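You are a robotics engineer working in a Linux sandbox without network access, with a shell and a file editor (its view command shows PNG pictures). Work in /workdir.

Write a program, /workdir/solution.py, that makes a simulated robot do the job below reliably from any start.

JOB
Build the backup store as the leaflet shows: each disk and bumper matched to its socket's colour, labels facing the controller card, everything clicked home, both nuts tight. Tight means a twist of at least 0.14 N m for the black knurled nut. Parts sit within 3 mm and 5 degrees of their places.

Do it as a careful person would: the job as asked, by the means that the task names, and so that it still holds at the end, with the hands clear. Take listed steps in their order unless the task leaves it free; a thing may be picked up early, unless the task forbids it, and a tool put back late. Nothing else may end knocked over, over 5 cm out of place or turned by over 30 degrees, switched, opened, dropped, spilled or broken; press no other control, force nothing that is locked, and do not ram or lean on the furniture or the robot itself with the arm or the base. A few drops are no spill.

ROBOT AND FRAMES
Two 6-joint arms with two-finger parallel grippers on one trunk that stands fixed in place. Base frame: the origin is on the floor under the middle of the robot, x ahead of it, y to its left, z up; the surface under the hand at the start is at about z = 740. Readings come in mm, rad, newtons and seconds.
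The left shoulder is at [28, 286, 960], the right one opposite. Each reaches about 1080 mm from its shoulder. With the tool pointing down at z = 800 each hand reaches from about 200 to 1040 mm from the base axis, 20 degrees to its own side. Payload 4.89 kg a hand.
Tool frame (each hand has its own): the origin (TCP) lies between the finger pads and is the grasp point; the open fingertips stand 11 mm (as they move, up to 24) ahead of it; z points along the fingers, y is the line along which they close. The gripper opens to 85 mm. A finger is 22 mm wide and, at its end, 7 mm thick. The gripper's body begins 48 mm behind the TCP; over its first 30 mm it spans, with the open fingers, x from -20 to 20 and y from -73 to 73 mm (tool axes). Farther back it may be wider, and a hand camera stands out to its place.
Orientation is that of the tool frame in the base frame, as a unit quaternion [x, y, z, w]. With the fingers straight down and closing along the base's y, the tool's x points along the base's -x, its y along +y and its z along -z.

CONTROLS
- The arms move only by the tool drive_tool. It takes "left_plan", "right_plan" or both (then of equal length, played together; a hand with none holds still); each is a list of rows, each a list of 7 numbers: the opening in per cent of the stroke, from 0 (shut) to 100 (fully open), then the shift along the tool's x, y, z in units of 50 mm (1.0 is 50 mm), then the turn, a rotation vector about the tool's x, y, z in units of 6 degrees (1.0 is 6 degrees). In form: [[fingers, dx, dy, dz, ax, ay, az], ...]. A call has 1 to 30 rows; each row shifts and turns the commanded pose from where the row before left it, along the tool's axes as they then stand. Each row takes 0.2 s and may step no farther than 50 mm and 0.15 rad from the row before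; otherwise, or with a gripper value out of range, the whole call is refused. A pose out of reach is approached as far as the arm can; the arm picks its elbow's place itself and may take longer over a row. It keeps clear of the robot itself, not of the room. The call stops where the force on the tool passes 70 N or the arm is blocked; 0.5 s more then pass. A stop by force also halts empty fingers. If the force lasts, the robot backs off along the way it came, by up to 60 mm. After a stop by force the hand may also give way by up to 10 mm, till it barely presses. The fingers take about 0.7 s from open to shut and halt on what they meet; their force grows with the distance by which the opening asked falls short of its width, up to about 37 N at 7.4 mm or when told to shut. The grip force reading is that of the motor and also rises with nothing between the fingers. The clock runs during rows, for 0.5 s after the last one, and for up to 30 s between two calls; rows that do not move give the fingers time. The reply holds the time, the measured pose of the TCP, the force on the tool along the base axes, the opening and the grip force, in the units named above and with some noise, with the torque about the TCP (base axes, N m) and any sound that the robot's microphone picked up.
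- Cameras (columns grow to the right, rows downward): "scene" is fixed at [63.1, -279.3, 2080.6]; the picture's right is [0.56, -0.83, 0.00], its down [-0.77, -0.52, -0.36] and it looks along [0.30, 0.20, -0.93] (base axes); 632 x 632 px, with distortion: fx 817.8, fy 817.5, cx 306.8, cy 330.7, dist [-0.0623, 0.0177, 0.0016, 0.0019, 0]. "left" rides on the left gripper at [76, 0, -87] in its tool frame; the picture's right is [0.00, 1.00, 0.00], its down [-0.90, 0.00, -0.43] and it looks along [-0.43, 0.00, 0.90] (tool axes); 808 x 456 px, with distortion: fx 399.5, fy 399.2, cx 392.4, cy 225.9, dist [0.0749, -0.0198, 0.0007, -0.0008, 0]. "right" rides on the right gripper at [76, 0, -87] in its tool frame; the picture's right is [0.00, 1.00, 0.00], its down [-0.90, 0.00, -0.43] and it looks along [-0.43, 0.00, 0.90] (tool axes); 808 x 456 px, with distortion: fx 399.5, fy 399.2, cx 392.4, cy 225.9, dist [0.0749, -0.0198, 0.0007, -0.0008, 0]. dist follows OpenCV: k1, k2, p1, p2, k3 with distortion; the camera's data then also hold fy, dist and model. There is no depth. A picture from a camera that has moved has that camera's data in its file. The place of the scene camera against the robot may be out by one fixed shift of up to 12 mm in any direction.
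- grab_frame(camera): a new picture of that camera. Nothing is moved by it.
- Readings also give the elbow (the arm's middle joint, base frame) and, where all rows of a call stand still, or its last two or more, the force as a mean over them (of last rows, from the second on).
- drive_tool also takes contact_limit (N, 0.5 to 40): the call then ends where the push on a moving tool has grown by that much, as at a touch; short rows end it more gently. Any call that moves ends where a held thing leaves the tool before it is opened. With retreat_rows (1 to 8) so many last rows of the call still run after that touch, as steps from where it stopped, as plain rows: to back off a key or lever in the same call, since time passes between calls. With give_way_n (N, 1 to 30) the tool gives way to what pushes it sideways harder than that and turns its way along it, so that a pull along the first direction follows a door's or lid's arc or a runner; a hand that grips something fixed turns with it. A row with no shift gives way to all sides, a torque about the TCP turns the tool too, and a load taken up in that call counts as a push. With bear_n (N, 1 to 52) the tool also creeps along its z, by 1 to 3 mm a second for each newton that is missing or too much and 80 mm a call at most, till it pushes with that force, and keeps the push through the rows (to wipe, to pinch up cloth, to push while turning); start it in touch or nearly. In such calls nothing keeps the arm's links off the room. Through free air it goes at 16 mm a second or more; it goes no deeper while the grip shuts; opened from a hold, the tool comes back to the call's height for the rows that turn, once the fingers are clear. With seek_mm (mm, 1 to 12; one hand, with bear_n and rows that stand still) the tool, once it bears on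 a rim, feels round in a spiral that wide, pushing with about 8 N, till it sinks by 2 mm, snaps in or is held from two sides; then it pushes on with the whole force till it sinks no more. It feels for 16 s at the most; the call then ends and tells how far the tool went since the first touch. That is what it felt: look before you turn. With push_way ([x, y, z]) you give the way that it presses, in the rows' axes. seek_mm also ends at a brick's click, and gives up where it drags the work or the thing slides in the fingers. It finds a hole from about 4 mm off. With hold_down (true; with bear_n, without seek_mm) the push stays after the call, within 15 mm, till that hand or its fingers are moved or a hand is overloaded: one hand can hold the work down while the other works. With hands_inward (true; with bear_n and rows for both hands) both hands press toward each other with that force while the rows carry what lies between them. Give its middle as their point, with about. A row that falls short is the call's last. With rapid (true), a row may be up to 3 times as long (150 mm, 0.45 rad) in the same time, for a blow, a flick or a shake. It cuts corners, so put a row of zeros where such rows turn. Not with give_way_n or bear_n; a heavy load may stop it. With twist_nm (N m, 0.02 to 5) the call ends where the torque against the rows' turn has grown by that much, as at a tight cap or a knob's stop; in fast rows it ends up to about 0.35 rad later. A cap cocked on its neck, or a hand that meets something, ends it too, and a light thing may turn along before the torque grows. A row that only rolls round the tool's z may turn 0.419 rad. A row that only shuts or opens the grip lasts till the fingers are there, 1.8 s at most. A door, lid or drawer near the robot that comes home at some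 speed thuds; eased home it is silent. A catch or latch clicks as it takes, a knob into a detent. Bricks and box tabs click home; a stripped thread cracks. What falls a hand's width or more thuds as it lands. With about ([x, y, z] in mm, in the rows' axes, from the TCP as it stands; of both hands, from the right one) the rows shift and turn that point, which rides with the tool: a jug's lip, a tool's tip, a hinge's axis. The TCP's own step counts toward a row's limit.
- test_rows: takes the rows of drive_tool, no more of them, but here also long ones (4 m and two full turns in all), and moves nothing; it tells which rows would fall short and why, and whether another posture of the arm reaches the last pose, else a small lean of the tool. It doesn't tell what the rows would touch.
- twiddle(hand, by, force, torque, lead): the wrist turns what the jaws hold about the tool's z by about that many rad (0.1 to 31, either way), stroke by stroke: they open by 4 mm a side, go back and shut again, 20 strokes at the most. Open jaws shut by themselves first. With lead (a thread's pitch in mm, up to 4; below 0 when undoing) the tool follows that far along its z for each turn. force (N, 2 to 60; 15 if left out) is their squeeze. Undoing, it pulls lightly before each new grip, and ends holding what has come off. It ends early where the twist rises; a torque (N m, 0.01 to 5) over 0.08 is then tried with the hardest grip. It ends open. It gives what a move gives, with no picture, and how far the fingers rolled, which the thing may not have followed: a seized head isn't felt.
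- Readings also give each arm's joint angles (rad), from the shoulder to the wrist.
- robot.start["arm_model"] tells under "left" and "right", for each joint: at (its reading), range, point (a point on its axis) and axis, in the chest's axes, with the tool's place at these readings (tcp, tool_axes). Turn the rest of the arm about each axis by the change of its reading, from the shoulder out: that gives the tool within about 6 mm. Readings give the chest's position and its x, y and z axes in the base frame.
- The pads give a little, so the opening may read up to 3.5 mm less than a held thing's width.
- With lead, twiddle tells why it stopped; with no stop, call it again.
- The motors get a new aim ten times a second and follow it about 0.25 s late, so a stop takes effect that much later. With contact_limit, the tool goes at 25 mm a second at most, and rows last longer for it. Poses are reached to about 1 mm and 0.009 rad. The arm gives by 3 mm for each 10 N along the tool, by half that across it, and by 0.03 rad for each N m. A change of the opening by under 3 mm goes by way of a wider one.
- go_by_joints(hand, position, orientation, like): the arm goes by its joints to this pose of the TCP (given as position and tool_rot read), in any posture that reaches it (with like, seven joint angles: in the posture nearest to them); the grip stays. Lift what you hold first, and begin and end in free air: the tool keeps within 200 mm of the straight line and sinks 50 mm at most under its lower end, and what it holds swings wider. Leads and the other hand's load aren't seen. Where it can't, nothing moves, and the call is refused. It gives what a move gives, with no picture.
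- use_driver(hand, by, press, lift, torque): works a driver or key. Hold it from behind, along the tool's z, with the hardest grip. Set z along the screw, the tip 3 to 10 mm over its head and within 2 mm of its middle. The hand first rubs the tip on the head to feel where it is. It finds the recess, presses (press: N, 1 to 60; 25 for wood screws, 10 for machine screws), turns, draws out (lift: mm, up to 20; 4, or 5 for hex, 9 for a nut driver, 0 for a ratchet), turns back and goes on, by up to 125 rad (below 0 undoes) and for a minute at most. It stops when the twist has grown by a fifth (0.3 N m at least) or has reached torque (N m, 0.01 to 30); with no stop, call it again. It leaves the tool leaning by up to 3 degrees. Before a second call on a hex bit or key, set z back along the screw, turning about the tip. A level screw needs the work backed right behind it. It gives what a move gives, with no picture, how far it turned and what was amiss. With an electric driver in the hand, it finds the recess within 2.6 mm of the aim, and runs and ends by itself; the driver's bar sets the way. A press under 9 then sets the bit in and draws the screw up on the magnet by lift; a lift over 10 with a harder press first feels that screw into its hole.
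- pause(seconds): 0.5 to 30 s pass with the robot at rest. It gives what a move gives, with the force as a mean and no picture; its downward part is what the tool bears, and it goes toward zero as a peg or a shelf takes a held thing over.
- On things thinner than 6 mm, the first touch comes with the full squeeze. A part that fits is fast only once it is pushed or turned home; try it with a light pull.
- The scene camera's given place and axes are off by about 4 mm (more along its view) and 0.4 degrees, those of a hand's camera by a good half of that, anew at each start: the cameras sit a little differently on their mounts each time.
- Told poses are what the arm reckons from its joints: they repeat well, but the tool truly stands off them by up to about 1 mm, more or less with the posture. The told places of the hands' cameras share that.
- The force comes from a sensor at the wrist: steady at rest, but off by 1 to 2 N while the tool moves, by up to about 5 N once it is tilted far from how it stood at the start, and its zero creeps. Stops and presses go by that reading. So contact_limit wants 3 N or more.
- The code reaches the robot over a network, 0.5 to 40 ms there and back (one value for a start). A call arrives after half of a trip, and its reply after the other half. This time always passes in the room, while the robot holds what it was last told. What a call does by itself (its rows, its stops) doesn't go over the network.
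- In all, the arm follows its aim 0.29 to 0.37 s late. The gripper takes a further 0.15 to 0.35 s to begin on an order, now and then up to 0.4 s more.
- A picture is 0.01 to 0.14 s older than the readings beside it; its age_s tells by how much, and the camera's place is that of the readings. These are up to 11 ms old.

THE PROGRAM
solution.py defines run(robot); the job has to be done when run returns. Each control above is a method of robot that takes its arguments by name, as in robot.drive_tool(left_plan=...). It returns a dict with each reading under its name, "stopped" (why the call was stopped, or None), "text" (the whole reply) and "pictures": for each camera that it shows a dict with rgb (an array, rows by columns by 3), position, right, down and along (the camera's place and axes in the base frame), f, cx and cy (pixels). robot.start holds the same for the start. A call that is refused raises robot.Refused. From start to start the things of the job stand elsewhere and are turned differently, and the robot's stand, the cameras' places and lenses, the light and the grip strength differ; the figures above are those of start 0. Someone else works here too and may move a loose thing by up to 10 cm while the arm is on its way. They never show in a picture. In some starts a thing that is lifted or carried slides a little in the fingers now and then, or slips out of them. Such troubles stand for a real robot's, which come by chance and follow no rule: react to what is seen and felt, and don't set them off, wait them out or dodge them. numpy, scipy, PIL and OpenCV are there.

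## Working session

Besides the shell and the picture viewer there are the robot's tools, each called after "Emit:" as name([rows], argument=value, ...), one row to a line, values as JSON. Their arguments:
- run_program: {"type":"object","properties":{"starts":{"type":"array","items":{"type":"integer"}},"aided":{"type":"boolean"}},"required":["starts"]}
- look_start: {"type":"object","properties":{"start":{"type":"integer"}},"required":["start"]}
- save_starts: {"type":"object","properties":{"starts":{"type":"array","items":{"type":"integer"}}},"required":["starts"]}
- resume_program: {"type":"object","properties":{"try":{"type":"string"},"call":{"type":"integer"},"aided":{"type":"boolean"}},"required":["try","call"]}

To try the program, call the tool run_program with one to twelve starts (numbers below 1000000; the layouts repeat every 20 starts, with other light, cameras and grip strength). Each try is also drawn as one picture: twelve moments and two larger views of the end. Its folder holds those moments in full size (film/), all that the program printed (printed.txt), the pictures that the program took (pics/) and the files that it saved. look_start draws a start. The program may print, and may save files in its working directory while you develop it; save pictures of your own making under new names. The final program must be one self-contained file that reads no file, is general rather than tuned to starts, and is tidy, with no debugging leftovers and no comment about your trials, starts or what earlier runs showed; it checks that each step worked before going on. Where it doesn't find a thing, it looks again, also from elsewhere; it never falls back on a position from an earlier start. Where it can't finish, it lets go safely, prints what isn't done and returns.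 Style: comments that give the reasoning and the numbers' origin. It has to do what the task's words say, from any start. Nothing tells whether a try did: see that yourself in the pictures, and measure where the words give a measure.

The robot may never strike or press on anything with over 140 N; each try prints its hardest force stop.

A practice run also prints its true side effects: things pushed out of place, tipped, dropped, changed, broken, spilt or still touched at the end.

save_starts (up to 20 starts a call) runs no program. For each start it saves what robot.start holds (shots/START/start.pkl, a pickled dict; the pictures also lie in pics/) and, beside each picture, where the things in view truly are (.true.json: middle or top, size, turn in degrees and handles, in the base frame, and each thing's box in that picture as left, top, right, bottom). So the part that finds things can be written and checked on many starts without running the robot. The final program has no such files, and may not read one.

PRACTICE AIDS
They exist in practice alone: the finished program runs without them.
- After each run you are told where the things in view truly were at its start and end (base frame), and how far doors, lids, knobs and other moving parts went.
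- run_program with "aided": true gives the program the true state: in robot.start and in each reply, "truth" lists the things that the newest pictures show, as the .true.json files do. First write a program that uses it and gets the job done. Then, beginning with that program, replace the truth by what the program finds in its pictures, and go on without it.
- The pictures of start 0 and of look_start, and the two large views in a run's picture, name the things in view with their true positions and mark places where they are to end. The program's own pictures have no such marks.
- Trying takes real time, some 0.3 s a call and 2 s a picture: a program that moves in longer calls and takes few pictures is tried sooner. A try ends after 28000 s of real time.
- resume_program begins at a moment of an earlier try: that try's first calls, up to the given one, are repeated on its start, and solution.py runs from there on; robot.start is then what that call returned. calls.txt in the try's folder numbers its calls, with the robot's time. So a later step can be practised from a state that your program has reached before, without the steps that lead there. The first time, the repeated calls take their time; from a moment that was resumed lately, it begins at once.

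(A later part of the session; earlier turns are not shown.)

```bash
cd /workdir; cat src/e_search.py src/f_hand.py
```

```text
# ------------------------------------------------------------------ finding shapes by their colours

def tones(rgb):
    """Lightness and two tints; shade changes the first and leaves the others (12 is the cameras' black level)."""
    red, green, blue = np.moveaxis(np.log(np.asarray(rgb, np.float32) + 12), -1, 0)
    return (red + green + blue) / 3, red - green, blue - green


def strangeness(seen, paint, darkest, brightest, palest=.55):
    """By how many spreads the tones seen differ from a paint's, which may be shaded, or paled by print and blur."""
    light, red, blue = tones(PAINT_RGB[paint])
    grey = tones(PAINT['white'])
    tint = np.array([red - grey[1], blue - grey[2]])
    red, blue = seen[1] - grey[1], seen[2] - grey[2]
    strength = np.clip((red * tint[0] + blue * tint[1]) / (tint @ tint + 1e-6), palest, 1.1)
    spread = .025 + .07 * norm(tint) + 1.2 * np.exp(-seen[0])           # dark pixels are grainier
    off = np.maximum(np.maximum(seen[0] - light - brightest, light + darkest - seen[0]), 0) / .08
    return np.sqrt(off ** 2 + ((red - strength * tint[0]) ** 2 + (blue - strength * tint[1]) ** 2) / spread ** 2)


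class Evidence:
    """A view without its lens distortion, telling for each pixel and paint: 1 it is that paint, -1 it is not.

    A colour that the bench or one of the known bodies accounts for tells nothing, nor does what those hide."""

    def __init__(self, view, bodies=()):
        source = lens_map(*[tuple(values.tolist()) for values in (view.focal, view.centre, view.dist, view.size)])
        self.tones = tones(cv2.remap(cv2.blur(view.rgb * view.gain, (3, 3)), source, None, cv2.INTER_LINEAR))
        seen = cv2.inRange(source, (0, 0), tuple((view.size - 1).tolist())) // 255
        for shape, T in gripper_bodies(view):
            for box in shape.blocks:
                corners = apply(inv(view.camera) @ T, list(itertools.product(*box.T)))
                flat = view.centre + view.focal * corners[:, :2] / corners[:, 2:]
                cv2.fillConvexPoly(seen, cv2.convexHull(flat.astype(np.int32)), 0)
        seen[[0, -1]] = seen[:, [0, -1]] = 0
        self.seen, self.focal, self.centre = seen.astype(np.int8), view.focal.tolist(), (view.centre + .5).tolist()
        self.layers = self.kinds = None
        self.unexplained, self.depth = strangeness(self.tones, PAINT_INDEX['bench'], -.7, .2, .9), None
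        if bodies:
            self.explain(view, bodies, source[1::3, 1::3])

    def explain(self, view, bodies, pixels):
        """Draw the bodies through a coarse grid of pixels; each counts a step wider, and hides a step less."""
        def spread(values, how):
            coarse = how(values.reshape(pixels.shape[:2]).astype(np.float32), np.ones((3, 3)))
            return cv2.resize(coarse, self.seen.shape[::-1], interpolation=cv2.INTER_NEAREST)

        rays = view.rays(pixels)
        depth, paints, _, body = cast(bodies, view.camera[:3, 3], rays)
        self.depth = spread(np.where(body < 0, 1e4, depth * (rays @ view.camera[:3, 2]) + 4), cv2.dilate)
        for paint in np.unique(paints[body >= 0]):
            strange = strangeness(self.tones, paint, -.85, .2) if paint < UNKNOWN else 1.5
            self.unexplained = np.where(spread(paints == paint, cv2.dilate), np.minimum(self.unexplained, strange),
                                        self.unexplained)

    def locate(self, x, y, z):
        """The number of the pixel that shows each point of the camera's frame, and whether it is in sight."""
        height, width = self.seen.shape
        z = np.maximum(z, 1)
        at = (np.clip(y / z * self.focal[1] + self.centre[1], 0, height - 1).astype(np.int32) * width
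              + np.clip(x / z * self.focal[0] + self.centre[0], 0, width - 1).astype(np.int32))
        return at, self.seen.take(at) * (self.depth is None or z < self.depth.take(at))

    def read(self, shape, kind, upward, x, y, z):
        """The evidence for a shape's kinds of paint, on upward or other faces, at points of the camera's frame.

        Also whether each point is in sight."""
        if self.kinds != shape.kinds:
            self.kinds, limit = shape.kinds, np.minimum(3.2, self.unexplained)
            self.layers = np.array([(np.clip(limit - strangeness(self.tones, paint, *shade), -1, 1) * 100).astype(np.int8)
                                    for paint in shape.kinds for shade in ((-.85, -.05), (-.3, .2))])
        at, seen = self.locate(x, y, z)
        return self.layers.take(at + (2 * kind + upward) * self.seen.size) * seen * np.float32(.01), seen


@functools.cache
def swatch(shape, count):
    """About count points at which to test a shape: on its skin, and in a halo 4 mm outside the edges of its hull.

    Returns the points, two normals for each, their kinds of paint and their groups: one for each kind, and the last
    for the halo. A point of the halo lies outside the outline when its first face is in sight and its second is not."""
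    points, normals, paints = shape.skin
    kinds = shape.kinds
    areas = np.bincount(paints, minlength=UNKNOWN)[kinds]
    shares = .6 * count * areas ** .3 / np.sum(areas ** .3)         # small patches tell like shapes apart
    rows = [(*points[k], *normals[k], 0, 0, 0, kind, kind) for kind, paint in enumerate(kinds)
            for k in np.flatnonzero(paints == paint)[:int(shares[kind]) + 1]]
    half = np.ptp(shape.hull, axis=0) / 2 + 4
    faces = np.r_[np.eye(3), -np.eye(3)]
    for first, second in itertools.product(faces, faces):
        along = np.cross(first, second)
        many = int(.05 * count * abs(along @ half) / half.sum() + .7 * along.any())
        for s in (2 * np.arange(many) + 1) / max(many, 1) - 1:
            point = shape.hull.mean(0) + (first + second + along * s) * half
            nearest = np.argmin(norm(points - point) + 1e3 * (normals @ first < .5))
            if paints[nearest] in kinds:
                rows.append((*point, *first, *second, kinds.index(paints[nearest]), len(kinds)))
    rows = np.array(rows, np.float32)
    groups = np.eye(len(kinds) + 1, dtype=np.float32)[rows[:, 10].astype(int)]
    return rows[:, :3], rows[:, 3:6], rows[:, 6:9], rows[:, 9].astype(np.int32), groups


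def agreement(views, shape, poses, count=1000, others=None):
    """For each pose, from 1 to -1, how well the views show the shape's paints on it and other ones around it.

    With others, what those bodies and the shape itself hide at the first pose is left out."""
    points, first, second, kind, groups = swatch(shape, count)
    halo, middles = groups[:, -1] > 0, poses[:, :3] @ np.r_[shape.middle, 1]
    total, mass = np.zeros((2, len(poses), groups.shape[1]))
    for view in views:
        x, y, z = apply(inv(view.camera), middles).T
        wide, high = view.size / view.focal / 2
        sighted = (np.abs(x) < z * wide + shape.length / 2) & (np.abs(y) < z * high + shape.length / 2)
        bare = True
        if others is not None and sighted.any():
            way = apply(poses[0], points) - view.camera[:3, 3]
            bare = halo | (cast([(shape, poses[0])] + others, view.camera[:3, 3], unit(way))[0] > norm(way) - 2)
        for some in np.array_split(np.flatnonzero(sighted), sighted.sum() * count // 50000 + 1):
            T = (inv(view.camera)[:3] @ poses[some]).astype(np.float32)
            eye = -np.einsum('nij,ni->nj', T[:, :, :3], T[:, :, 3])
            facing, flank = [(eye @ n.T - np.sum(points * n, 1)) / norm(eye)[:, None] for n in (first, second)]
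            weight = np.where(halo, (facing > 0) & (flank < 0), np.maximum(facing, 0)) * bare
            x, y, z = (T.reshape(-1, 4) @ np.c_[points, np.ones_like(points[:, 0])].T).reshape(
                -1, 3, len(points)).transpose(1, 0, 2)
            value, seen = view.evidence.read(shape, kind, poses[some, 2, :3] @ first.T > .6, x, y, z)
            total[some] += (weight * value) @ groups
            mass[some] += (weight * seen) @ groups
    total[:, -1] *= -1
    # The worst group counts most; one that is barely in sight tells nothing either way.
    return -np.log(np.mean(np.exp(-1.5 * total / (mass + .06 * groups.sum(0) + 1e-6)), 1)) / 1.5


def jostled(shape, T, steps, frame):
    """Many poses: T shifted by steps[:, :3] and turned by steps[:, 3:] about its middle, in the axes of frame."""
    turns = Rotation.from_rotvec(steps[:, 3:] @ frame[:3, :3].T, degrees=True).as_matrix()
    poses = np.tile(T, (len(steps), 1, 1))
    poses[:, :3, :3] = turns @ T[:3, :3]
    poses[:, :3, 3] = apply(T, shape.middle) + steps[:, :3] @ frame[:3, :3].T - poses[:, :3, :3] @ shape.middle
    return poses


def climb(views, shape, T, sigma, frame=np.eye(4), others=None):
    """The best agreement near a pose, and its pose: rounds of random tries, the first as far off as sigma."""
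    random = np.random.default_rng(0)
    for scale in np.geomspace(1, .12, 7 if min(sigma) < 1 else 14):
        steps = random.normal(size=(48, 6)) * np.asarray(sigma) * scale
        steps[0] = 0
        poses = jostled(shape, T, steps, frame)
        scores = agreement(views, shape, poses, 300, others)
        T = poses[scores.argmax()]
    return agreement(views, shape, T[None], 1000, others)[0], T


def votes(views, shape, places):
    """For each place, from 1 to -1, how well the views agree that it has one of the shape's paints."""
    kind, upward = np.divmod(np.arange(2 * len(shape.kinds), dtype=np.int32)[:, None], 2)
    total, mass = np.zeros(len(places)), np.full(len(places), .5)
    for view in views:
        value, seen = view.evidence.read(shape, kind, upward, *apply(inv(view.camera), places).T.astype(np.float32))
        total, mass = total + value.max(0), mass + seen
    return total / mass


def search(views, shape, tries, sigma, most, others=()):
    """The likeliest poses of a shape that the other bodies leave room for, with their agreement, best first.

    tries lists pairs of rotations and places for the middle of its hull; each is tried with each."""
    def sift(poses, count, kept):
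        return poses[np.argsort(-agreement(views, shape, poses, count))[:kept]]

    poses, found = [], []
    for turns, middles in tries:
        some = np.tile(np.eye(4, dtype=np.float32), (len(middles), len(turns), 1, 1))
        some[..., :3, :3] = turns
        some[..., :3, 3] = middles[:, None] - turns @ shape.hull.mean(0)
        poses.append(sift(some.reshape(-1, 4, 4), 40, 15000))
    poses = sift(np.concatenate(poses), 150, 4000).astype(float)
    while len(poses) and len(found) < most:
        if overlap(shape, poses[0], others) < .15:
            found.append(climb(views, shape, poses[0], sigma))
        # Poses within 18 mm and 30 degrees lead to the same top; so do all at its place if it is round.
        apart = norm(poses[:, :3] @ np.r_[shape.middle, 1] - apply(poses[0], shape.middle))
        alike = np.einsum('nij,ij->n', poses[:, :3, :3], poses[0, :3, :3]) > 2.73
        if not len(shape.boxes):
            alike = np.abs(poses[:, :3, 2] @ poses[0, :3, 2]) > .87
        poses = poses[(apart > 18) | ~alike]
    return sorted(found, key=lambda f: -f[0])


def bare_bench(views):
    """The places (x, y), 8 mm apart, that lie in large patches of the bench's colour."""
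    grid = np.stack(np.meshgrid(np.arange(0, 1300, 8.), np.arange(-900, 900, 8.), [BENCH_Z]), -1)[:, :, 0]
    tally = np.zeros(grid.shape[:2])
    for view in views:
        evidence = view.evidence
        at, seen = evidence.locate(*np.moveaxis(apply(inv(view.camera), grid), -1, 0))
        tally += np.where(evidence.unexplained.take(at) < 2, 1, -.5) * seen
    patches = cv2.morphologyEx((tally > 0).astype(np.uint8), cv2.MORPH_OPEN, np.ones((3, 3)))
    _, labels, stats, _ = cv2.connectedComponentsWithStats(patches)
    return grid[(stats[:, cv2.CC_STAT_AREA] > 100)[labels] & (patches > 0)][:, :2]


def inside_by(outline, places):
    """How far each place lies inside a convex outline (below 0: outside)."""
    inward = unit(np.roll(outline, -1, 0) - outline)[:, ::-1] * [-1, 1]
    return np.min(places @ inward.T - np.sum(outline * inward, 1), 1)


# ------------------------------------------------------------------ the arms

STROKE = 85.                                    # mm between the pads at 100 per cent
DOWN = pose(turn=(0, 180, 0))                   # fingers down, closing along y, the camera toward the robot
MOUNT = pose((76, 0, -87), (0, -25.5, 0)) @ spin(90)        # the camera in the tool's frame, as drawn
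ROW_MM, ROW_DEG = 45., 8.                       # a row may step 50 mm and 0.15 rad
WRIST_LIMIT = 168.                              # the last joint turns 175 degrees either way


class Trouble(Exception):
    """A step did not work; the text says how."""


def heading(tool):
    """The tool's turn about the vertical, 0 with the camera toward the robot."""
    return np.degrees(np.arctan2(-tool[0, 1], tool[1, 1]))


def lean_of(tool):
    return 180. - tilt_of(tool)


class Hand:
    """One arm: its latest readings, its moves and its camera."""

    def __init__(self, robot, name):
        self.robot, self.name = robot, name
        self.side = 1 if name == 'left' else -1
        self.shoulder = np.r_[robot.start['arm_model'][name]['point'][0][:2], robot.start['chest position'][2]]
        self.mount = MOUNT
        self.aim = STROKE
        self.clicked = False
        self.note(robot.start)
        self.goal = self.tool.copy()

    def note(self, reply):
        self.stopped = reply['stopped']
        self.tool = np.eye(4)
        self.tool[:3, :3] = Rotation.from_quat(reply[self.name + '_tool_rot']).as_matrix()
        self.tool[:3, 3] = reply[self.name + '_position']
        self.force = np.array(reply.get(self.name + '_mean force', reply[self.name + '_force']), float)
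        self.opening = reply[self.name + '_grip_width']
        self.clicked = 'snap' in reply['text'] or self.clicked and 'heard: pop' not in reply['text']

    def call(self, control, **arguments):
        try:
            self.note(getattr(self.robot, control)(**arguments))
        except self.robot.Refused as refusal:
            self.goal = self.tool.copy()
            raise Trouble('the robot refused: %s' % refusal) from None

    @property
    def position(self):
        return self.tool[:3, 3].copy()

    def pan(self, tool):
        """The shoulder's angle for this pose: the arm's plane passes 134 mm beside the wrist (arm_model)."""
        x, y, _ = tool[:3, 3] - 242. * tool[:3, 2] - self.shoulder
        return np.degrees(np.arctan2(-self.side * y, x) - np.arcsin(min(1., 134. / np.hypot(x, y))))

    def joints(self, tool):
        """Where the three wrist joints lie for this pose, from the tool inward (lengths from arm_model)."""
        pan = np.radians(self.pan(tool))
        outward = np.array([np.sin(pan), self.side * np.cos(pan), 0])
        last = tool[:3, 3] - 242. * tool[:3, 2]
        middle = last + 100. * self.side * unit(np.cross(outward, tool[:3, 2]))
        return np.array([last, middle, middle + 127. * outward])

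    def slack(self, tool):
        """The reach to spare (mm): upper arm and forearm make 813."""
        return 813. - norm(self.joints(tool)[2] - self.shoulder)

    def wrist(self, tool):
        """The last joint's angle for this pose."""
        last, middle, _ = self.joints(tool)
        x, y, _ = (middle - last) @ tool[:3, :3]
        return self.side * np.degrees(np.arctan2(y, x))

    def path(self, start, end, speed):
        """Poses from start to end, a row apart, easing in and out and turning the way the wrist allows."""
        yaws = [self.side * (self.wrist(T) - self.pan(T)) for T in (start, end)]
        leans = [spin(-yaw) @ T for yaw, T in zip(yaws, (start, end))]
        lean = turn_of(inv(leans[0]) @ leans[1])
        rows = max(norm(end[:3, 3] - start[:3, 3]) / speed, (abs(yaws[1] - yaws[0]) + norm(lean)) / ROW_DEG)
        steps = np.ones(max(int(np.ceil(rows)), 1))
        if len(steps) > 1:
            steps = np.r_[.5, steps[1:], .5]
        poses = []
        for s in np.cumsum(steps) / steps.sum():
            T = spin(yaws[0] + s * (yaws[1] - yaws[0])) @ leans[0] @ pose(turn=s * lean)
            T[:3, 3] = start[:3, 3] + s * (end[:3, 3] - start[:3, 3])
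            poses.append(T)
        return poses

    def drive(self, poses, **options):
        """Run through these poses, a row each. False if the robot stopped short.

        Rows count from the commanded pose, kept here as goal: the measured one strays from it by the joints' play."""
        for k in range(0, len(poses), 30):
            rows, start = [], self.goal
            for T in poses[k:k + 30]:
                step, self.goal = inv(self.goal) @ T, T
                rows.append([float(v) for v in (100 * self.aim / STROKE, *step[:3, 3] / 50, *turn_of(step) / 6)])
            self.call('drive_tool', **{self.name + '_plan': rows}, **options)
            if self.stopped and 'as far along as the tool got' in self.stopped:
                way = unit(self.goal[:3, 3] - start[:3, 3])
                self.goal = shift(*(way * (way @ (self.position - self.goal[:3, 3])))) @ self.goal
            elif self.stopped:
                self.goal = self.tool.copy()
            if self.stopped:
                return False
        return True

    def move(self, *targets, speed=ROW_MM, rest=1, **options):
        """Go straight from target to target; still rows let the lagging arm round no corner and come to rest."""
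        poses = [self.goal]
        for T in targets:
            poses += self.path(poses[-1], T, speed) + [T] * rest
        return self.drive(poses[1:], **options)

    def go(self, *targets, **options):
        """A move through free air, repeated from the measured pose if the hand ends farther off than its play."""
        for _ in range(3):
            if not self.move(*targets, **options):
                return False
            error = inv(self.goal) @ self.tool
            if norm(error[:3, 3]) < 1.6 and norm(turn_of(error)) < .7:
                break
            self.goal, targets = self.tool.copy(), targets[-1:]
        return True

    def settle(self, target, **options):
        """Bring the measured pose, not just the commanded one, to a target close by."""
        for _ in range(3):
            error = inv(target) @ self.tool
            if norm(error[:3, 3]) < .3 and norm(turn_of(error)) < .25:
                break
            if not self.move(target @ inv(self.tool) @ self.goal, **options):
                return False
        return True

    def grip(self, opening):
        self.aim = float(np.clip(opening, 0, STROKE))
        self.drive([self.goal])

    def twiddle(self, lead, **options):
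        """Screw what is held on or off till the robot stops by itself, and tell why; 13 turns at the most."""
        for _ in range(5):
            self.call('twiddle', hand=self.name, by=31 * float(np.sign(lead)), lead=lead, **options)
            self.goal, self.aim = self.tool.copy(), self.opening
            if self.stopped:
                break
        return self.stopped or ''

    def look(self):
        view = View(self.robot.grab_frame(camera=self.name)['pictures'][self.name], self.name, None, self.opening)
        # The camera's axes are told to more digits than the tool's; its place is taken from the tool's.
        self.tool[:3, :3] = view.told[:3, :3] @ MOUNT[:3, :3].T
        view.tool = self.tool.copy()
        view.camera = view.tool @ self.mount
        return view

    def viewpoint(self, target, distance, yaw=0., lean=25.5):
        """A viewpoint within reach: where need be, the hand stays nearer its shoulder."""
        tool = viewpoint(target, distance, yaw, lean)
        while self.slack(tool) < 12:
            tool = shift(*unit(self.shoulder[:2] - tool[:2, 3]) * 10) @ tool
        return tool


def viewpoint(target, distance, yaw=0., lean=25.5):
    """The tool's pose that has the camera this far from the target, its axis leaning this much from the vertical."""
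    tool = spin(yaw) @ pose(turn=(0, 25.5 - lean, 0)) @ DOWN
    camera = tool @ MOUNT
    return shift(*(np.asarray(target, float) - distance * camera[:3, 2] - camera[:3, 3])) @ tool
```

```bash
cd /workdir; cat src/g_holds.py src/h_scene.py
```

```text
# ------------------------------------------------------------------ holds

def surface(boxes, spacing):
    """Points on the faces of boxes (x0, x1, y0, y1, z0, z1)."""
    points = []
    for box in np.reshape(boxes, (-1, 3, 2)):
        grid = np.array(list(itertools.product(*[np.linspace(a, b, int(np.ceil(abs(b - a) / spacing)) + 1)
                                                 for a, b in box])))
        points.append(grid[np.isclose(grid[:, :, None], box).any((1, 2))])
    return np.concatenate(points)


@functools.cache
def gripper_points(width, opening):
    """Points on the room that the gripper takes between these two openings, in the tool's frame.

    All but the pads is drawn 3 mm larger than it is, and the pads end 1.5 mm short of what they hold."""
    inner, outer, tip = width / 2 + 1.5, opening / 2, fingertip(width)
    wide = max(outer + 33, 64)
    side = np.r_[surface([-11, 11, inner, outer + 7, tip - 34, tip], 5.5),
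                 surface([-11, 11, outer + 7, outer + 16, tip - 34, fingertip(opening) - 10], 7),
                 surface([-22, 22, inner, outer + 30, -45, tip - 34], 8)]
    behind = np.r_[surface([-23, 23, -wide, wide, -78, -45], 9), surface([-42, 42, -45, 45, -170, -78], 15),
                   surface([55, 100, -28, 28, -115, -70], 12)]          # the body, the wrist and the camera
    return np.r_[side, side * [1, -1, 1], behind]


def clearance(points, bodies, enough=15.):
    """The least distance from points to the bench and to bodies, as far as it is under enough."""
    least = min(enough, points[:, 2].min() - BENCH_Z)
    for shape, T in bodies:
        if least < 0:
            break
        own = apply(inv(T), points)
        own = own[np.all((own > shape.bounds[0] - enough) & (own < shape.bounds[1] + enough), 1)]
        if len(own):
            least = min(least, shape.distance(own).min())
    return least


@dataclasses.dataclass(eq=False)
class Hold:
    """A way to hold a part: the tool's pose in the part's frame and the width held.

    pinch is the middle of what the pads cover, in the tool's frame; cost tells how poor a hold it is."""
    tool: np.ndarray
    width: float
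    pinch: np.ndarray
    cost: float

    def opening(self, margin):
        return min(self.width + 2 * margin, STROKE)

    def points(self, margin):
        return gripper_points(self.width, self.opening(margin))


def tip_places(box, axis, axes, face):
    """Where the fingertips may end, as (x, z) along the tool's axes, on a face given by points in those axes."""
    near, far = face[:, 2].min(), face[:, 2].max()
    places = [(face[face[:, 2] <= near + depth, 0].mean(), near + depth) for depth in (28, 22, 17, 14, 11.5, 9, 6, 4)
              if near + depth < far + 11]
    # On a part that lies flat a slanting finger has only its lower corner to use, which must stay off the bench.
    for floor, along in itertools.permutations({0, 1, 2} - {axis}):
        down, onward = axes[floor, 2], axes[along, 2]
        if np.ptp(box[floor]) < 16 and .3 < abs(down) < .95:
            for distance in (5, 11, np.ptp(box[along]) / 2):
                corner = box.mean(1)
                corner[floor] += np.sign(down) * (np.ptp(box[floor]) / 2 - 1.5)
                corner[along] += np.sign(onward) * (distance - np.ptp(box[along]) / 2)
                x, _, z = corner @ axes
                places.append((x - 11 * np.sign(down * axes[floor, 0]), z))
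    return places


def holds_across(axis, box, cost=0.):
    """Holds on a box (x0, x1, y0, y1, z0, z1) of a part, closing along one axis, from all round and at several depths."""
    box = np.reshape(box, (3, 2)).astype(float)
    closing, first, width = np.eye(3)[axis], np.eye(3)[1 if axis == 2 else 2], np.ptp(box[axis])
    points = np.array(list(itertools.product(*[[box[k].mean()] if k == axis else np.linspace(*box[k], 40)
                                               for k in range(3)])))
    narrow, long = np.sort(np.delete(np.ptp(box, axis=1), axis))
    holds = []
    for angle, sign in itertools.product(range(0, 360, 15), (1, -1)):
        along = -pose(turn=angle * closing)[:3, :3] @ first
        axes = np.array([np.cross(sign * closing, along), sign * closing, along]).T
        face = points @ axes
        for x, z in tip_places(box, axis, axes, face):
            covered = face[(np.abs(face[:, 0] - x) <= 11) & (face[:, 2] <= z) & (face[:, 2] > z - 34)]
            if len(covered):
                tcp, tool = np.array([x, face[0, 1], z - fingertip(width)]), np.eye(4)
                tool[:3, :3], tool[:3, 3] = axes, axes @ tcp
                # The longer the stretch that the pads cover, the farther the part may slide before it is lost;
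                # the farther they are from the line of the push, the sooner it swings.
                stretch = len(covered) / len(face) * narrow * long / min(narrow, 22)
                lever = norm((axes @ covered.mean(0) - box.mean(1))[:2])
                holds.append(Hold(tool, width, covered.mean(0) - tcp, cost + np.log(28 / stretch) + lever / 15))
    return holds


@dataclasses.dataclass(eq=False)
class Part:
    """A piece of the store: how it looks, how it may be held, where it belongs and where it is."""
    name: str
    shape: Shape
    foot: tuple                 # the place of its foot on the base
    rim: float                  # its guides begin this far above that
    holds: list
    stand: float = 0.           # the height at which it waits at first
    waiting: Shape = None       # how it looks there, if much of it is hidden
    turns: tuple = (0, 180)     # the turns about its z that leave it the same
    clicks: bool = True
    thread: float = 0.          # this last stretch of its way is not pushed but screwed
    stances: tuple = ((0, 0, 0), (0, 90, 0), (0, -90, 0))       # how it may be put down for a new hold, best first
    pose: np.ndarray = None     # None while it is not known, and in the hand
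    last: np.ndarray = None     # where it was last known to be
    slot: np.ndarray = None     # its pose in the rack, if it came from one
    seated: bool = False

    @property
    def seat(self):
        return shift(*self.foot)

    @property
    def middle(self):
        return apply(self.pose, self.shape.middle)

    def lose(self):
        self.pose, self.last = None, self.pose


def parts_in_order():
    """The parts in the order of the leaflet's steps. Holds after the first are for a part that has fallen."""
    colours = ('yellow', 'blue', 'green', 'red')
    # The backplane is held by its two middle sockets: beside the board there is no room between the guides.
    backplane = holds_across(0, (-18.5, 18.5, -21, 21, 1.6, 8.5)) + holds_across(1, (-52, 52, -21.9, 21.9, 0, 8.5), 2)
    wall = holds_across(1, (-9, 9, -5.9, 5.9, 8.5, 62)) + holds_across(2, (-58, 58, -5.9, 5.9, 0, 62), 1)
    fan = [hold for axis in (1, 2) for hold in holds_across(axis, (-7.6, 7.6, -34.8, 34.8, 0, 69.6), axis - 1)]
    mesh = holds_across(1, (-1.8, 1.8, -12, 12, 69, 88)) + holds_across(1, (-3, 3, -35.15, 35.15, 0, 69), 1)
    card = holds_across(1, (-.8, .8, -28.2, 28.2, 6, 80)) + holds_across(1, (-.8, 6.9, -21.15, 21.15, 63, 80), 1)
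    disk = [hold for axis in (1, 0) for hold in holds_across(axis, (-4.8, 4.8, -35.15, 35.15, 0, 99.5), 1 - axis)]
    bumper = [hold for axis in (1, 0) for hold in holds_across(axis, (-7.6, 7.6, -37.9, 37.9, 0, 13.7), 2 - 2 * axis)]
    bar = holds_across(1, (-30, 30, -6, 6, 18, 25.2)) + [
        hold for axis in (1, 2) for hold in holds_across(axis, (-30, 30, -22, 22, 0, 4.2), axis)]
    nut = holds_across(1, (-3, 3, -10.8, 10.8, 5.3, 17))
    # The backplane and the bar stand on no edge; from the slanting stances they tip over to lie upright.
    return [
        Part('backplane', BACKPLANE, (0, 0, 14), 3, backplane, stand=10, turns=(0,),
             stances=((0, 0, 0), (0, 70, 0), (0, -70, 0))),
        *[Part('wall', WALL, (0, y, PLATE), 5.3, wall) for y in (WALL_Y, -WALL_Y)],
        Part('fan', FAN, (FAN_X, 0, PLATE), 12.6, fan, RACK_FLOOR, turns=(0,), clicks=False),
        Part('filter', FILTER, (FILTER_X, 0, PLATE), 12.6, mesh, RACK_FLOOR, clicks=False),
        Part('card', CARD, (CARD_X, 0, 10.8), 10, card, RACK_FLOOR, turns=(0,),
             stances=((0, -90, 0), (0, 90, 0))),
        *[Part(colour + ' disk', disk_shape(colour), (SOCKET_X[colour], 0, 23), 51, disk, RACK_FLOOR,
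               racked_disk_shape(colour), turns=(0,)) for colour in colours],
        *[Part(colour + ' bumper', bumper_shape(colour), (SOCKET_X[colour], 0, 117), 6, bumper) for colour in colours],
        Part('bar', BAR, (0, 0, 131.5), POST_TOP - 131.5, bar, clicks=False,
             stances=((0, 0, 0), (30, 0, 0), (-30, 0, 0))),
        *[Part('nut', NUT, (x, 0, 135.5), POST_TOP - 135.5, nut, turns=tuple(range(0, 360, 45)), clicks=False,
               thread=4.5, stances=((0, 0, 0), (0, 90, 0))) for x in (-POST_X, POST_X)]]


# ------------------------------------------------------------------ what is where

UPRIGHT, TUMBLED = (2.5, 2.5, 0, 0, 0, 4), (4, 4, 4, 9, 9, 9)       # how far the tries of a search lie apart
# Marks for how well a part shows, as judged tells it.
SHOWS = .95                 # found: look-alikes stay under this
DOUBTFUL = .7               # enough where it is expected, or when nothing shows better
ABSENT = .35                # what bare bench or an empty seat stay under
STANCES = [pose(turn=turn) for turn in ((0, 0, 0), (0, 90, 0), (0, -90, 0), (90, 0, 0), (-90, 0, 0), (180, 0, 0))]


def grid_around(centre, radius, step):
    places = np.stack(np.meshgrid(*[np.arange(-radius, radius + 1, step)] * 2), -1).reshape(-1, 2)
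    return places[norm(places) <= radius] + centre[:2]


def at_height(places, z):
    return np.c_[places, np.full(len(places), z)]


def standing(shape, stance):
    """The pose in which a shape, turned so, rests at z = 0 with the middle of its hull over the origin."""
    return shift(*-apply(stance, shape.hull.mean(0))[:2], -apply(stance, shape.corners)[:, 2].min()) @ stance


def settled(shape, T, floor=BENCH_Z):
    """T set level if it is nearly so, and on the floor if it is nearly there: that is truer than any picture.

    The shape's middle, which is the best measured, stays put."""
    if not len(shape.boxes) and 20 < tilt_of(T) < 160:
        T = T @ spin(np.degrees(np.arctan2(T[2, 1], T[2, 0])))          # a round thing is given a level y
    up = max((T[:3, :3] @ stance[2, :3] for stance in STANCES), key=lambda axis: axis[2])
    if up[2] < np.cos(np.radians(4 if shape.length > 50 else 10)):
        return T
    T = nudged(T, np.r_[0, 0, 0, np.degrees(np.cross(up, (0, 0, 1)))], apply(T, shape.middle))
    gap = apply(T, shape.corners)[:, 2].min() - floor
    return shift(z=-gap) @ T if abs(gap) < 3 else T


def lying_tries(views, shape, stance, floors):
    """What search has to try for a shape that rests in this way on one of these points."""
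    middles = floors + apply(standing(shape, stance), shape.hull.mean(0))
    vote = votes(views, shape, middles)
    likeliest = np.argsort(-vote)[:15000]
    return (np.array([(spin(yaw) @ stance)[:3, :3] for yaw in range(0, 360, 15 if shape.length < 90 else 10)]),
            middles[likeliest[vote[likeliest] > 0]])


def tumbled_tries(views, shape, centre, radius):
    """What search has to try for a shape that leans on things: all turns, near the hearts of the clouds of its paints."""
    step = 6. if radius < 300 else 9.
    span = np.arange(-radius, radius, step)
    cells = np.stack(np.meshgrid(centre[0] + span, centre[1] + span, BENCH_Z + np.arange(3, 170, step)), -1)
    vote = np.reshape([votes(views, shape, row.reshape(-1, 3)) for row in cells], cells.shape[:3])
    cloud = ndimage.gaussian_filter(np.maximum(vote, 0) ** 2, shape.length / 7 / step, mode='constant')
    peak = (cloud == ndimage.maximum_filter(cloud, 5)) & (cloud > .25 * cloud.max())
    around = np.array(list(itertools.product(range(-2, 3), range(-2, 3), range(-3, 4)))) * min(shape.length / 12, 7)
    turns = Rotation.random(1500, 0).as_matrix()                        # some 12 degrees from any turn
    return [(turns, heart + around) for heart in cells[peak][np.argsort(-cloud[peak])[:4]]]


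def twins(shape):
    """The turns about its middle after which a shape fills about the same box."""
    size, turns = np.ptp(shape.bounds, axis=0), Rotation.create_group('O')
    return [nudged(np.eye(4), np.r_[0, 0, 0, turn.as_rotvec(degrees=True)], shape.middle) for turn in turns
            if np.abs(np.abs(turn.apply(size)) - size).max() < 5]


def judged(views, shape, T, sigma, others, frame=np.eye(4)):
    """A pose refined on the edges, and before it how well the shape shows there.

    That is the agreement of the colours plus the share of the edges found: over 1.2 for a part in plain sight."""
    fit = Fit(views, shape, T, sigma, others, (4, 2, 1.5), frame)
    return agreement(views, shape, fit.pose[None], 1000, others)[0] + fit.share, fit.pose


def best(candidates):
    return max(candidates, key=lambda candidate: candidate[0], default=(-1., None))


class Scene:
    """What is known of the bench: where it is bare, its outline, the leaflet, the base, the stands and the parts."""

    def __init__(self):
        self.parts = parts_in_order()
        self.bare, self.outline, self.base, self.stands, self.leaflet = None, None, None, [], []

    def place(self, part):
        return self.base @ part.seat if part.seated else part.pose

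    def bodies(self, without=None):
        return [(BASE, self.base)] + self.stands + [(part.shape, self.place(part)) for part in self.parts
                                                    if part is not without and self.place(part) is not None]

    def obstacles(self, without=None):
        return self.bodies(without) + self.leaflet

    def explain(self, views, part):
        """Set aside in these views all that known things other than the part account for."""
        for view in views:
            view.evidence = Evidence(view, self.obstacles(part))
        return views

    def in_seat(self, part, T):
        """Whether a part at the pose T stands in its guides, the right way round."""
        off = inv(self.base @ part.seat) @ T
        turned = 0 if part.thread else min(abs(wrap(yaw_of(off) - turn)) for turn in part.turns)
        return norm(off[:2, 3]) < 3 and -3 < off[2, 3] < part.rim - 2 and max(tilt_of(off), turned) < 7

    def find_base(self, views):
        """Search the views for the base, less what the seated parts cover of it. True if found."""
        covered = [('unknown', *apply(part.seat, part.shape.bounds).T.ravel() + (-4, 4, -4, 4, 0, 0))
                   for part in self.parts if part.seated]
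        shape, floors = far_base_shape(covered), at_height(grid_around(np.array([600., 0.]), 450, 8.), BENCH_Z)
        score, T = best(search(views, shape, [lying_tries(views, shape, STANCES[0], floors)], UPRIGHT, 4))
        if score > (.2 if covered else .5):
            self.base = T
        return self.base is T

    def follow_base(self, views, load=(), loose=1):
        """Refit the base with what is seated on it: it lies loose and creeps. False if it is not about where it was.

        The walls only hide things here: their dark ribs give poor edges."""
        riders = [part for part in self.parts if part.seated and part.shape is not WALL]
        others = [(part.shape, self.place(part)) for part in self.parts
                  if part not in riders and self.place(part) is not None]
        fit = Fit(views, BASE, settled(BASE, self.base), (1.2 * loose, 1.2 * loose, .4, .03, .03, .4 * loose),
                  others + list(load), (12, 6, 3, 1.5)[loose == 1:], riders=[(part.shape, part.seat) for part in riders])
        if fit.share > .35:
            self.base = fit.pose
        return fit.share > .35

    def map_bench(self, views):
        """The bench's outline, and the room that the leaflet takes: it hides the bench from some 200 mm behind the base."""
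        self.bare = bare_bench(views)
        self.outline = cv2.convexHull(self.bare.astype(np.float32))[:, 0]
        x, y = (self.bare - self.base[:2, 3]).T
        rows = np.unique(y[np.abs(y) < 120])
        ends = np.array([x[(y == row) & (x < 350)].max(initial=0) for row in rows])
        slope = np.median([(b - a) / (q - p) for (p, a), (q, b) in itertools.combinations(zip(rows, ends), 2)])
        far = np.median(ends - slope * rows)
        foot = shift(*self.base[:2, 3] + (far, 0), BENCH_Z) @ spin(-np.degrees(np.arctan(slope)))
        x, y, _ = apply(inv(foot), at_height(self.bare, 0)).T
        beside = np.r_[y[(x > 25) & (x < 60) & (np.abs(y) > 60)], -400, 400]
        slab = Shape(blunt=[('unknown', 0, 200, beside[beside < 0].max(), beside[beside > 0].min(), -100, 320)])
        self.leaflet = [(slab, foot @ pose(turn=(0, 25, 0)))]               # it leans back by some 30 degrees

    def open_spots(self, part):
        """A few places where a part can be put down: well within reach, and with much bare bench around."""
        places = self.bare[(np.abs(self.bare[:, 0] - 500) < 200) & (np.abs(self.bare[:, 1]) < 450)]
        bare = KDTree(self.bare).query_ball_point(places, 70, return_length=True) / 240     # 240 places fill 70 mm
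        gaps = [shape.distance(apply(inv(T), at_height(places, BENCH_Z + 8))) for shape, T in self.obstacles(part)]
        merit, spots = np.minimum(np.min(gaps, 0), 110) + 150 * np.minimum(bare, .97), []
        for _ in range(3):
            spots.append(shift(*places[merit.argmax()], BENCH_Z))
            merit[norm(places - places[merit.argmax()]) < 150] = 0
        return spots

    def either_way(self, views, part, T, lead=0.):
        """T, or T turned end for end if the views favour that by more than lead."""
        both = [T, T @ spin(180)]
        scores = [agreement(views, part.shape, S[None], 2000, self.bodies(part))[0] for S in both]
        return both[int(len(part.turns) == 1 and scores[1] > scores[0] + lead)]

    def right_way(self, views, part, T):
        """Of T and its twins, the one that the views favour. Edges count by number: a plain side explains less."""
        shape, others = part.shape, self.bodies(part)
        fits = [Fit(views, shape, T @ twin, (1.5, 1.5, 1.5, 2, 2, 2), others, (4, 2, 1.5)) for twin in twins(shape)]
        most = max(fit.expected for fit in fits) + 10
        return best([(agreement(views, shape, fit.pose[None], 2000, others)[0] + (fit.found - fit.expected / 2) / most,
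                      fit.pose) for fit in fits])[1]

    def measure(self, views, part, T, sigma, shape=None):
        """Refine a part's pose by its colours, then by its edges. Returns how well it shows and the pose."""
        others, shape = self.bodies(part), shape or part.shape
        return judged(views, shape, climb(views, shape, T, sigma, others=others)[1], np.maximum(sigma, .3), others)

    def on_bench(self, centre, radius, step):
        places = grid_around(centre, radius, step)
        return places[inside_by(self.outline, places) > -25]        # the bench has a rim of another colour

    def find(self, part, views):
        """Search the views for a part that stands as at the start, under no other known thing. True if found."""
        shape, floor = part.waiting or part.shape, BENCH_Z + part.stand
        places = self.on_bench(self.base[:3, 3], 620, 8. if shape is BAR else 4.)
        for other, T in self.obstacles(part):
            if other not in dict(self.stands) or not part.stand:
                own = apply(inv(T), at_height(places, BENCH_Z + 8))
                places = places[~np.all((own > other.bounds[0] - 3) & (own < other.bounds[1] + 3), 1)]
        found = search(views, shape, [lying_tries(views, shape, STANCES[0], at_height(places, floor))], UPRIGHT, 8,
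                       self.bodies(part))
        shows, T = best([self.measure(views, part, T, (1, 1, .3, 1, 1, 1), shape)
                         for score, T in found[:5] if score > found[0][0] - .25])
        if shows > SHOWS:
            part.pose = settled(shape, T, floor)
        return shows > SHOWS

    def find_all(self, views):
        """Search for every part; the plainest first, which rule out places for the rest."""
        for kind in ('backplane', 'disk', 'filter', 'fan', 'bar', 'bumper', 'wall', 'card', 'nut'):
            some = [part for part in self.parts if part.name.endswith(kind)]
            found = [part.pose for part in some if self.find(part, views)]
            stand = dict(disk=DISK_RACK, filter=FAN_RACK, backplane=BLOCK).get(kind)
            if stand and len(found) == len(some):
                self.stands.append((stand, shift(*np.mean(found, 0)[:2, 3], BENCH_Z) @ spin(yaw_of(found[0]))))
        for part in self.parts:
            if part.pose is not None:
                part.pose = self.either_way(views, part, part.pose)

    def sightings(self, part, views, centre, radius):
        """Poses in which the views may show a part that has been moved or has fallen, the likeliest first."""
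        shape, others = part.shape, self.obstacles(part)
        self.explain(views, part)
        sky = np.r_[centre[:2], 1e5]
        rays = unit(at_height(self.on_bench(centre, radius, 8. if shape is BAR else 4.), BENCH_Z) - sky)
        floors = sky + rays * cast(others, sky, rays)[0][:, None]
        tries = [lying_tries(views, shape, stance, floors) for stance in STANCES]
        found = search(views, shape, tries + tumbled_tries(views, shape, centre, radius), TUMBLED, 12, others)
        # A part that slips over its slot or its seat mostly drops into it.
        guesses = [T for _, T in found[:6]] + [T for T in (part.slot, self.base @ part.seat) if T is not None]
        seen = sorted((self.measure(views, part, T, (1, 1, 1, 2, 2, 2)) for T in guesses), key=lambda s: -s[0])
        poses = []
        for shows, T in seen:
            if shows > .5 and all(norm(apply(T, shape.middle) - apply(S, shape.middle)) > 10 for S in poses):
                poses.append(T)
        return poses
```

```bash
cd /workdir; cat src/i_arms.py
```

```text
# ------------------------------------------------------------------ moving among the things

LEAN_LIMIT = 62.            # two such leans turn a part by over a right angle, and the wrist stays off its singular pose
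APPROACH = 40.              # the open hand comes and goes this far along its fingers: more than the deepest hold


@dataclasses.dataclass
class Plan:
    """How a part gets from pick, its present pose, to put: a pose in the base's frame, in its seat or aside."""
    part: Part
    hand: Hand
    hold: Hold
    pick: np.ndarray
    put: np.ndarray
    seats: bool
    margin: float               # the fingers' room on each side as they come
    gripped: np.ndarray         # the part's pose in the tool's frame, as it was taken or has slid since
    held: np.ndarray            # that pose as the latest picture refines it
    may_swing: bool             # whether its weight or a push may have turned it between the pads

    @property
    def rim(self):
        return self.part.rim if self.seats else RACK_RIM

    @property
    def holding(self):
        """Whether the fingers stand at the part's width; they may read up to 3.5 mm less."""
        return -3.5 < self.hand.opening - self.hold.width < 2 and self.hand.aim < self.hold.width

    def check(self):
        if not self.holding:
            raise Trouble('it slipped out of the fingers')


def room(hand, tool, points, bodies):
    """The least gap, up to 15 mm, from other things to points that ride with the tool or to the wrist's housings."""
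    return min(clearance(apply(tool, points), bodies), clearance(hand.joints(tool), bodies, 80) - 65)


def strain(hand, tool):
    """How poorly a pose suits a hand: inf where it leans too far or is out of reach."""
    lean = lean_of(tool)
    if lean > LEAN_LIMIT:
        return np.inf
    slack, wrist = min(hand.slack(tool), hand.slack(shift(z=90) @ tool)), abs(hand.wrist(tool))
    if slack < 4 or wrist > WRIST_LIMIT:
        return np.inf
    across = max(0., -hand.side * tool[1, 3])           # how far it works on the other hand's side
    return (lean / 35) ** 2 + max(0., 1 - slack / 70) + .2 * (wrist / WRIST_LIMIT) ** 4 + across / 600


class Arms:
    """Both arms, moved with the scene in mind. One works while the other stands aside."""

    def __init__(self, robot, scene):
        self.scene = scene
        self.hands = [Hand(robot, 'left'), Hand(robot, 'right')]

    def nearest(self, place):
        return min(self.hands, key=lambda hand: norm(hand.shoulder - place))

    def park(self, hand):
        aside = shift(400, hand.side * 480, 1130) @ DOWN
        if norm(hand.position - aside[:3, 3]) > 20:
            self.travel(hand, aside)

    def use(self, hand):
        self.park(self.hands[hand is self.hands[0]])

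    def crossing(self, hand, target, plan):
        """The lowest way across to a target that passes all known things by 12 mm: its two ends."""
        if self.scene.outline is None:
            return [raised(T, max(T[2, 3], 1100)) for T in (hand.goal, target)]        # over the leaflet's top
        points, sag, lowest = gripper_points(hand.opening // 1, max(hand.aim, hand.opening) // 1), [], BENCH_Z + 120
        if plan:
            load = apply(plan.held, np.r_[plan.part.shape.corners, plan.part.shape.skin[0][:300]])
            sag, lowest = [shift(z=-25)], BENCH_Z                       # the load may slide down in the fingers
        bodies = self.scene.obstacles(plan and plan.part)
        for z in np.arange(max(lowest, min(hand.goal[2, 3], target[2, 3])), 1150, 15):
            ends = [raised(T, max(T[2, 3], z)) for T in (hand.goal, target)]
            if all(room(hand, T, points, bodies) > 12 and all(clearance(apply(S @ T, load), bodies) > 8 for S in sag)
                   for T in ends[:1] + hand.path(*ends, 20)):
                return ends
        return [raised(T, max(T[2, 3], 1050)) for T in (hand.goal, target)]

    def travel(self, hand, target, plan=None):
        """Go up, across and down to a target; with a plan, carrying its part."""
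        stops = [hand.goal, *self.crossing(hand, target, plan), target]
        stops = [T for before, T in zip(stops, stops[1:]) if not np.allclose(before, T)] or [target]
        arrived = hand.go(*stops, speed=25. if plan else ROW_MM)
        if plan:
            plan.check()
        if not arrived:
            raise Trouble('the way was cut short: %s' % hand.stopped)

    def look_at(self, hand, target, distance, yaw=0., lean=25.5):
        """A view of a place from at least this distance, farther where the hand would be in something's way."""
        self.use(hand)
        hand.aim = STROKE
        for distance in np.arange(distance, distance + 200, 20):
            tool = hand.viewpoint(target, distance, yaw, lean)
            if self.scene.outline is None or room(hand, tool, gripper_points(0, STROKE), self.scene.obstacles()) > 14:
                break
        self.travel(hand, tool)
        hand.move(hand.goal)                # a picture is older than the pose told with it, so the hand must be still
        return hand.look()

    def fits(self, part, hand, hold, T, margin):
        """Whether the open fingers can come to and leave a part at the pose T, and can lift or lower it."""
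        tool, points, bodies = T @ hold.tool, hold.points(margin), self.scene.obstacles(part)
        return (all(room(hand, tool @ shift(z=-back), points, bodies + [(part.shape, T)]) > .7
                    for back in np.linspace(0, APPROACH, 4))
                and all(room(hand, shift(z=up) @ tool, points, bodies) > .7 for up in (15, 30, 60)))

    def plan(self, part, start, places, hands, seats=False):
        """The least strained plan that takes a part from start to one of the places and touches nothing, or None."""
        picks, options = [start @ spin(turn) for turn in part.turns if turn < 180], []
        for hand, hold in itertools.product(hands, part.holds):
            if seats and part.thread and lean_of(hold.tool) > 1:
                continue                    # the wrist has to turn about the nut's axis
            before = [strain(hand, T @ hold.tool) for T in picks]
            after = [strain(hand, T @ hold.tool) for T in places] if min(before) < np.inf else []
            for (i, first), (j, second) in itertools.product(enumerate(before), enumerate(after)):
                if first + second < np.inf:
                    turn = abs(hand.wrist(picks[i] @ hold.tool) - hand.wrist(places[j] @ hold.tool))
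                    options.append((hold.cost + first + second + turn / 500, hand, hold, i, j))

        @functools.cache
        def fits(hand, hold, number, margin):
            return self.fits(part, hand, hold, (picks + places)[number], margin)

        for _, hand, hold, i, j in sorted(options, key=lambda option: option[0]):
            if fits(hand, hold, i, 4) and fits(hand, hold, len(picks) + j, 3.5):
                return Plan(part, hand, hold, picks[i], inv(self.scene.base) @ places[j], seats,
                            7 if fits(hand, hold, i, 7) else 4, inv(hold.tool), inv(hold.tool), tilt_of(start) > 10)
        return None

    def to_seat(self, part, start, hands):
        return self.plan(part, start, [self.scene.base @ part.seat @ spin(turn) for turn in part.turns], hands, True)

    def rests(self, part):
        """Groups of poses in which a part can be put down, best first: in its slot, then in each stance in the open."""
        if part.slot is not None:
            yield [part.slot @ spin(turn) for turn in (0, 180)]
        spots = self.scene.open_spots(part)
        for stance, spot in itertools.product(part.stances, spots):
            yield [spot @ spin(yaw) @ standing(part.shape, pose(turn=stance)) for yaw in range(0, 360, 30)]

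    def choose(self, part, first):
        """A plan that seats the part, with the hand named first if that will do; else one that frees a better hold."""
        plan = self.to_seat(part, part.pose, first) or self.to_seat(part, part.pose, self.hands)
        if plan:
            return plan
        for places in self.rests(part):
            some = self.plan(part, part.pose, places, self.hands)
            if some:
                onward = self.plan(part, part.pose, [T for T in places if self.to_seat(part, T, self.hands)], self.hands)
                if onward:
                    return onward
                if not plan and places[0][2, :3] @ part.pose[2, :3] < .8:
                    plan = some             # no seat is in reach from there yet, but it lies another way
        if not plan:
            part.lose()
            raise Trouble('there is no way to take hold of it')
        return plan

    def aside(self, plan):
        """Change a plan so that its part, held as it is, is put down."""
        part, hand, hold = plan.part, plan.hand, plan.hold
        place = next((T for places in self.rests(part) for T in places
                      if strain(hand, T @ hold.tool) < np.inf and self.fits(part, hand, hold, T, 3.5)), plan.pick)
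        plan.put, plan.seats = inv(self.scene.base) @ place, False
```

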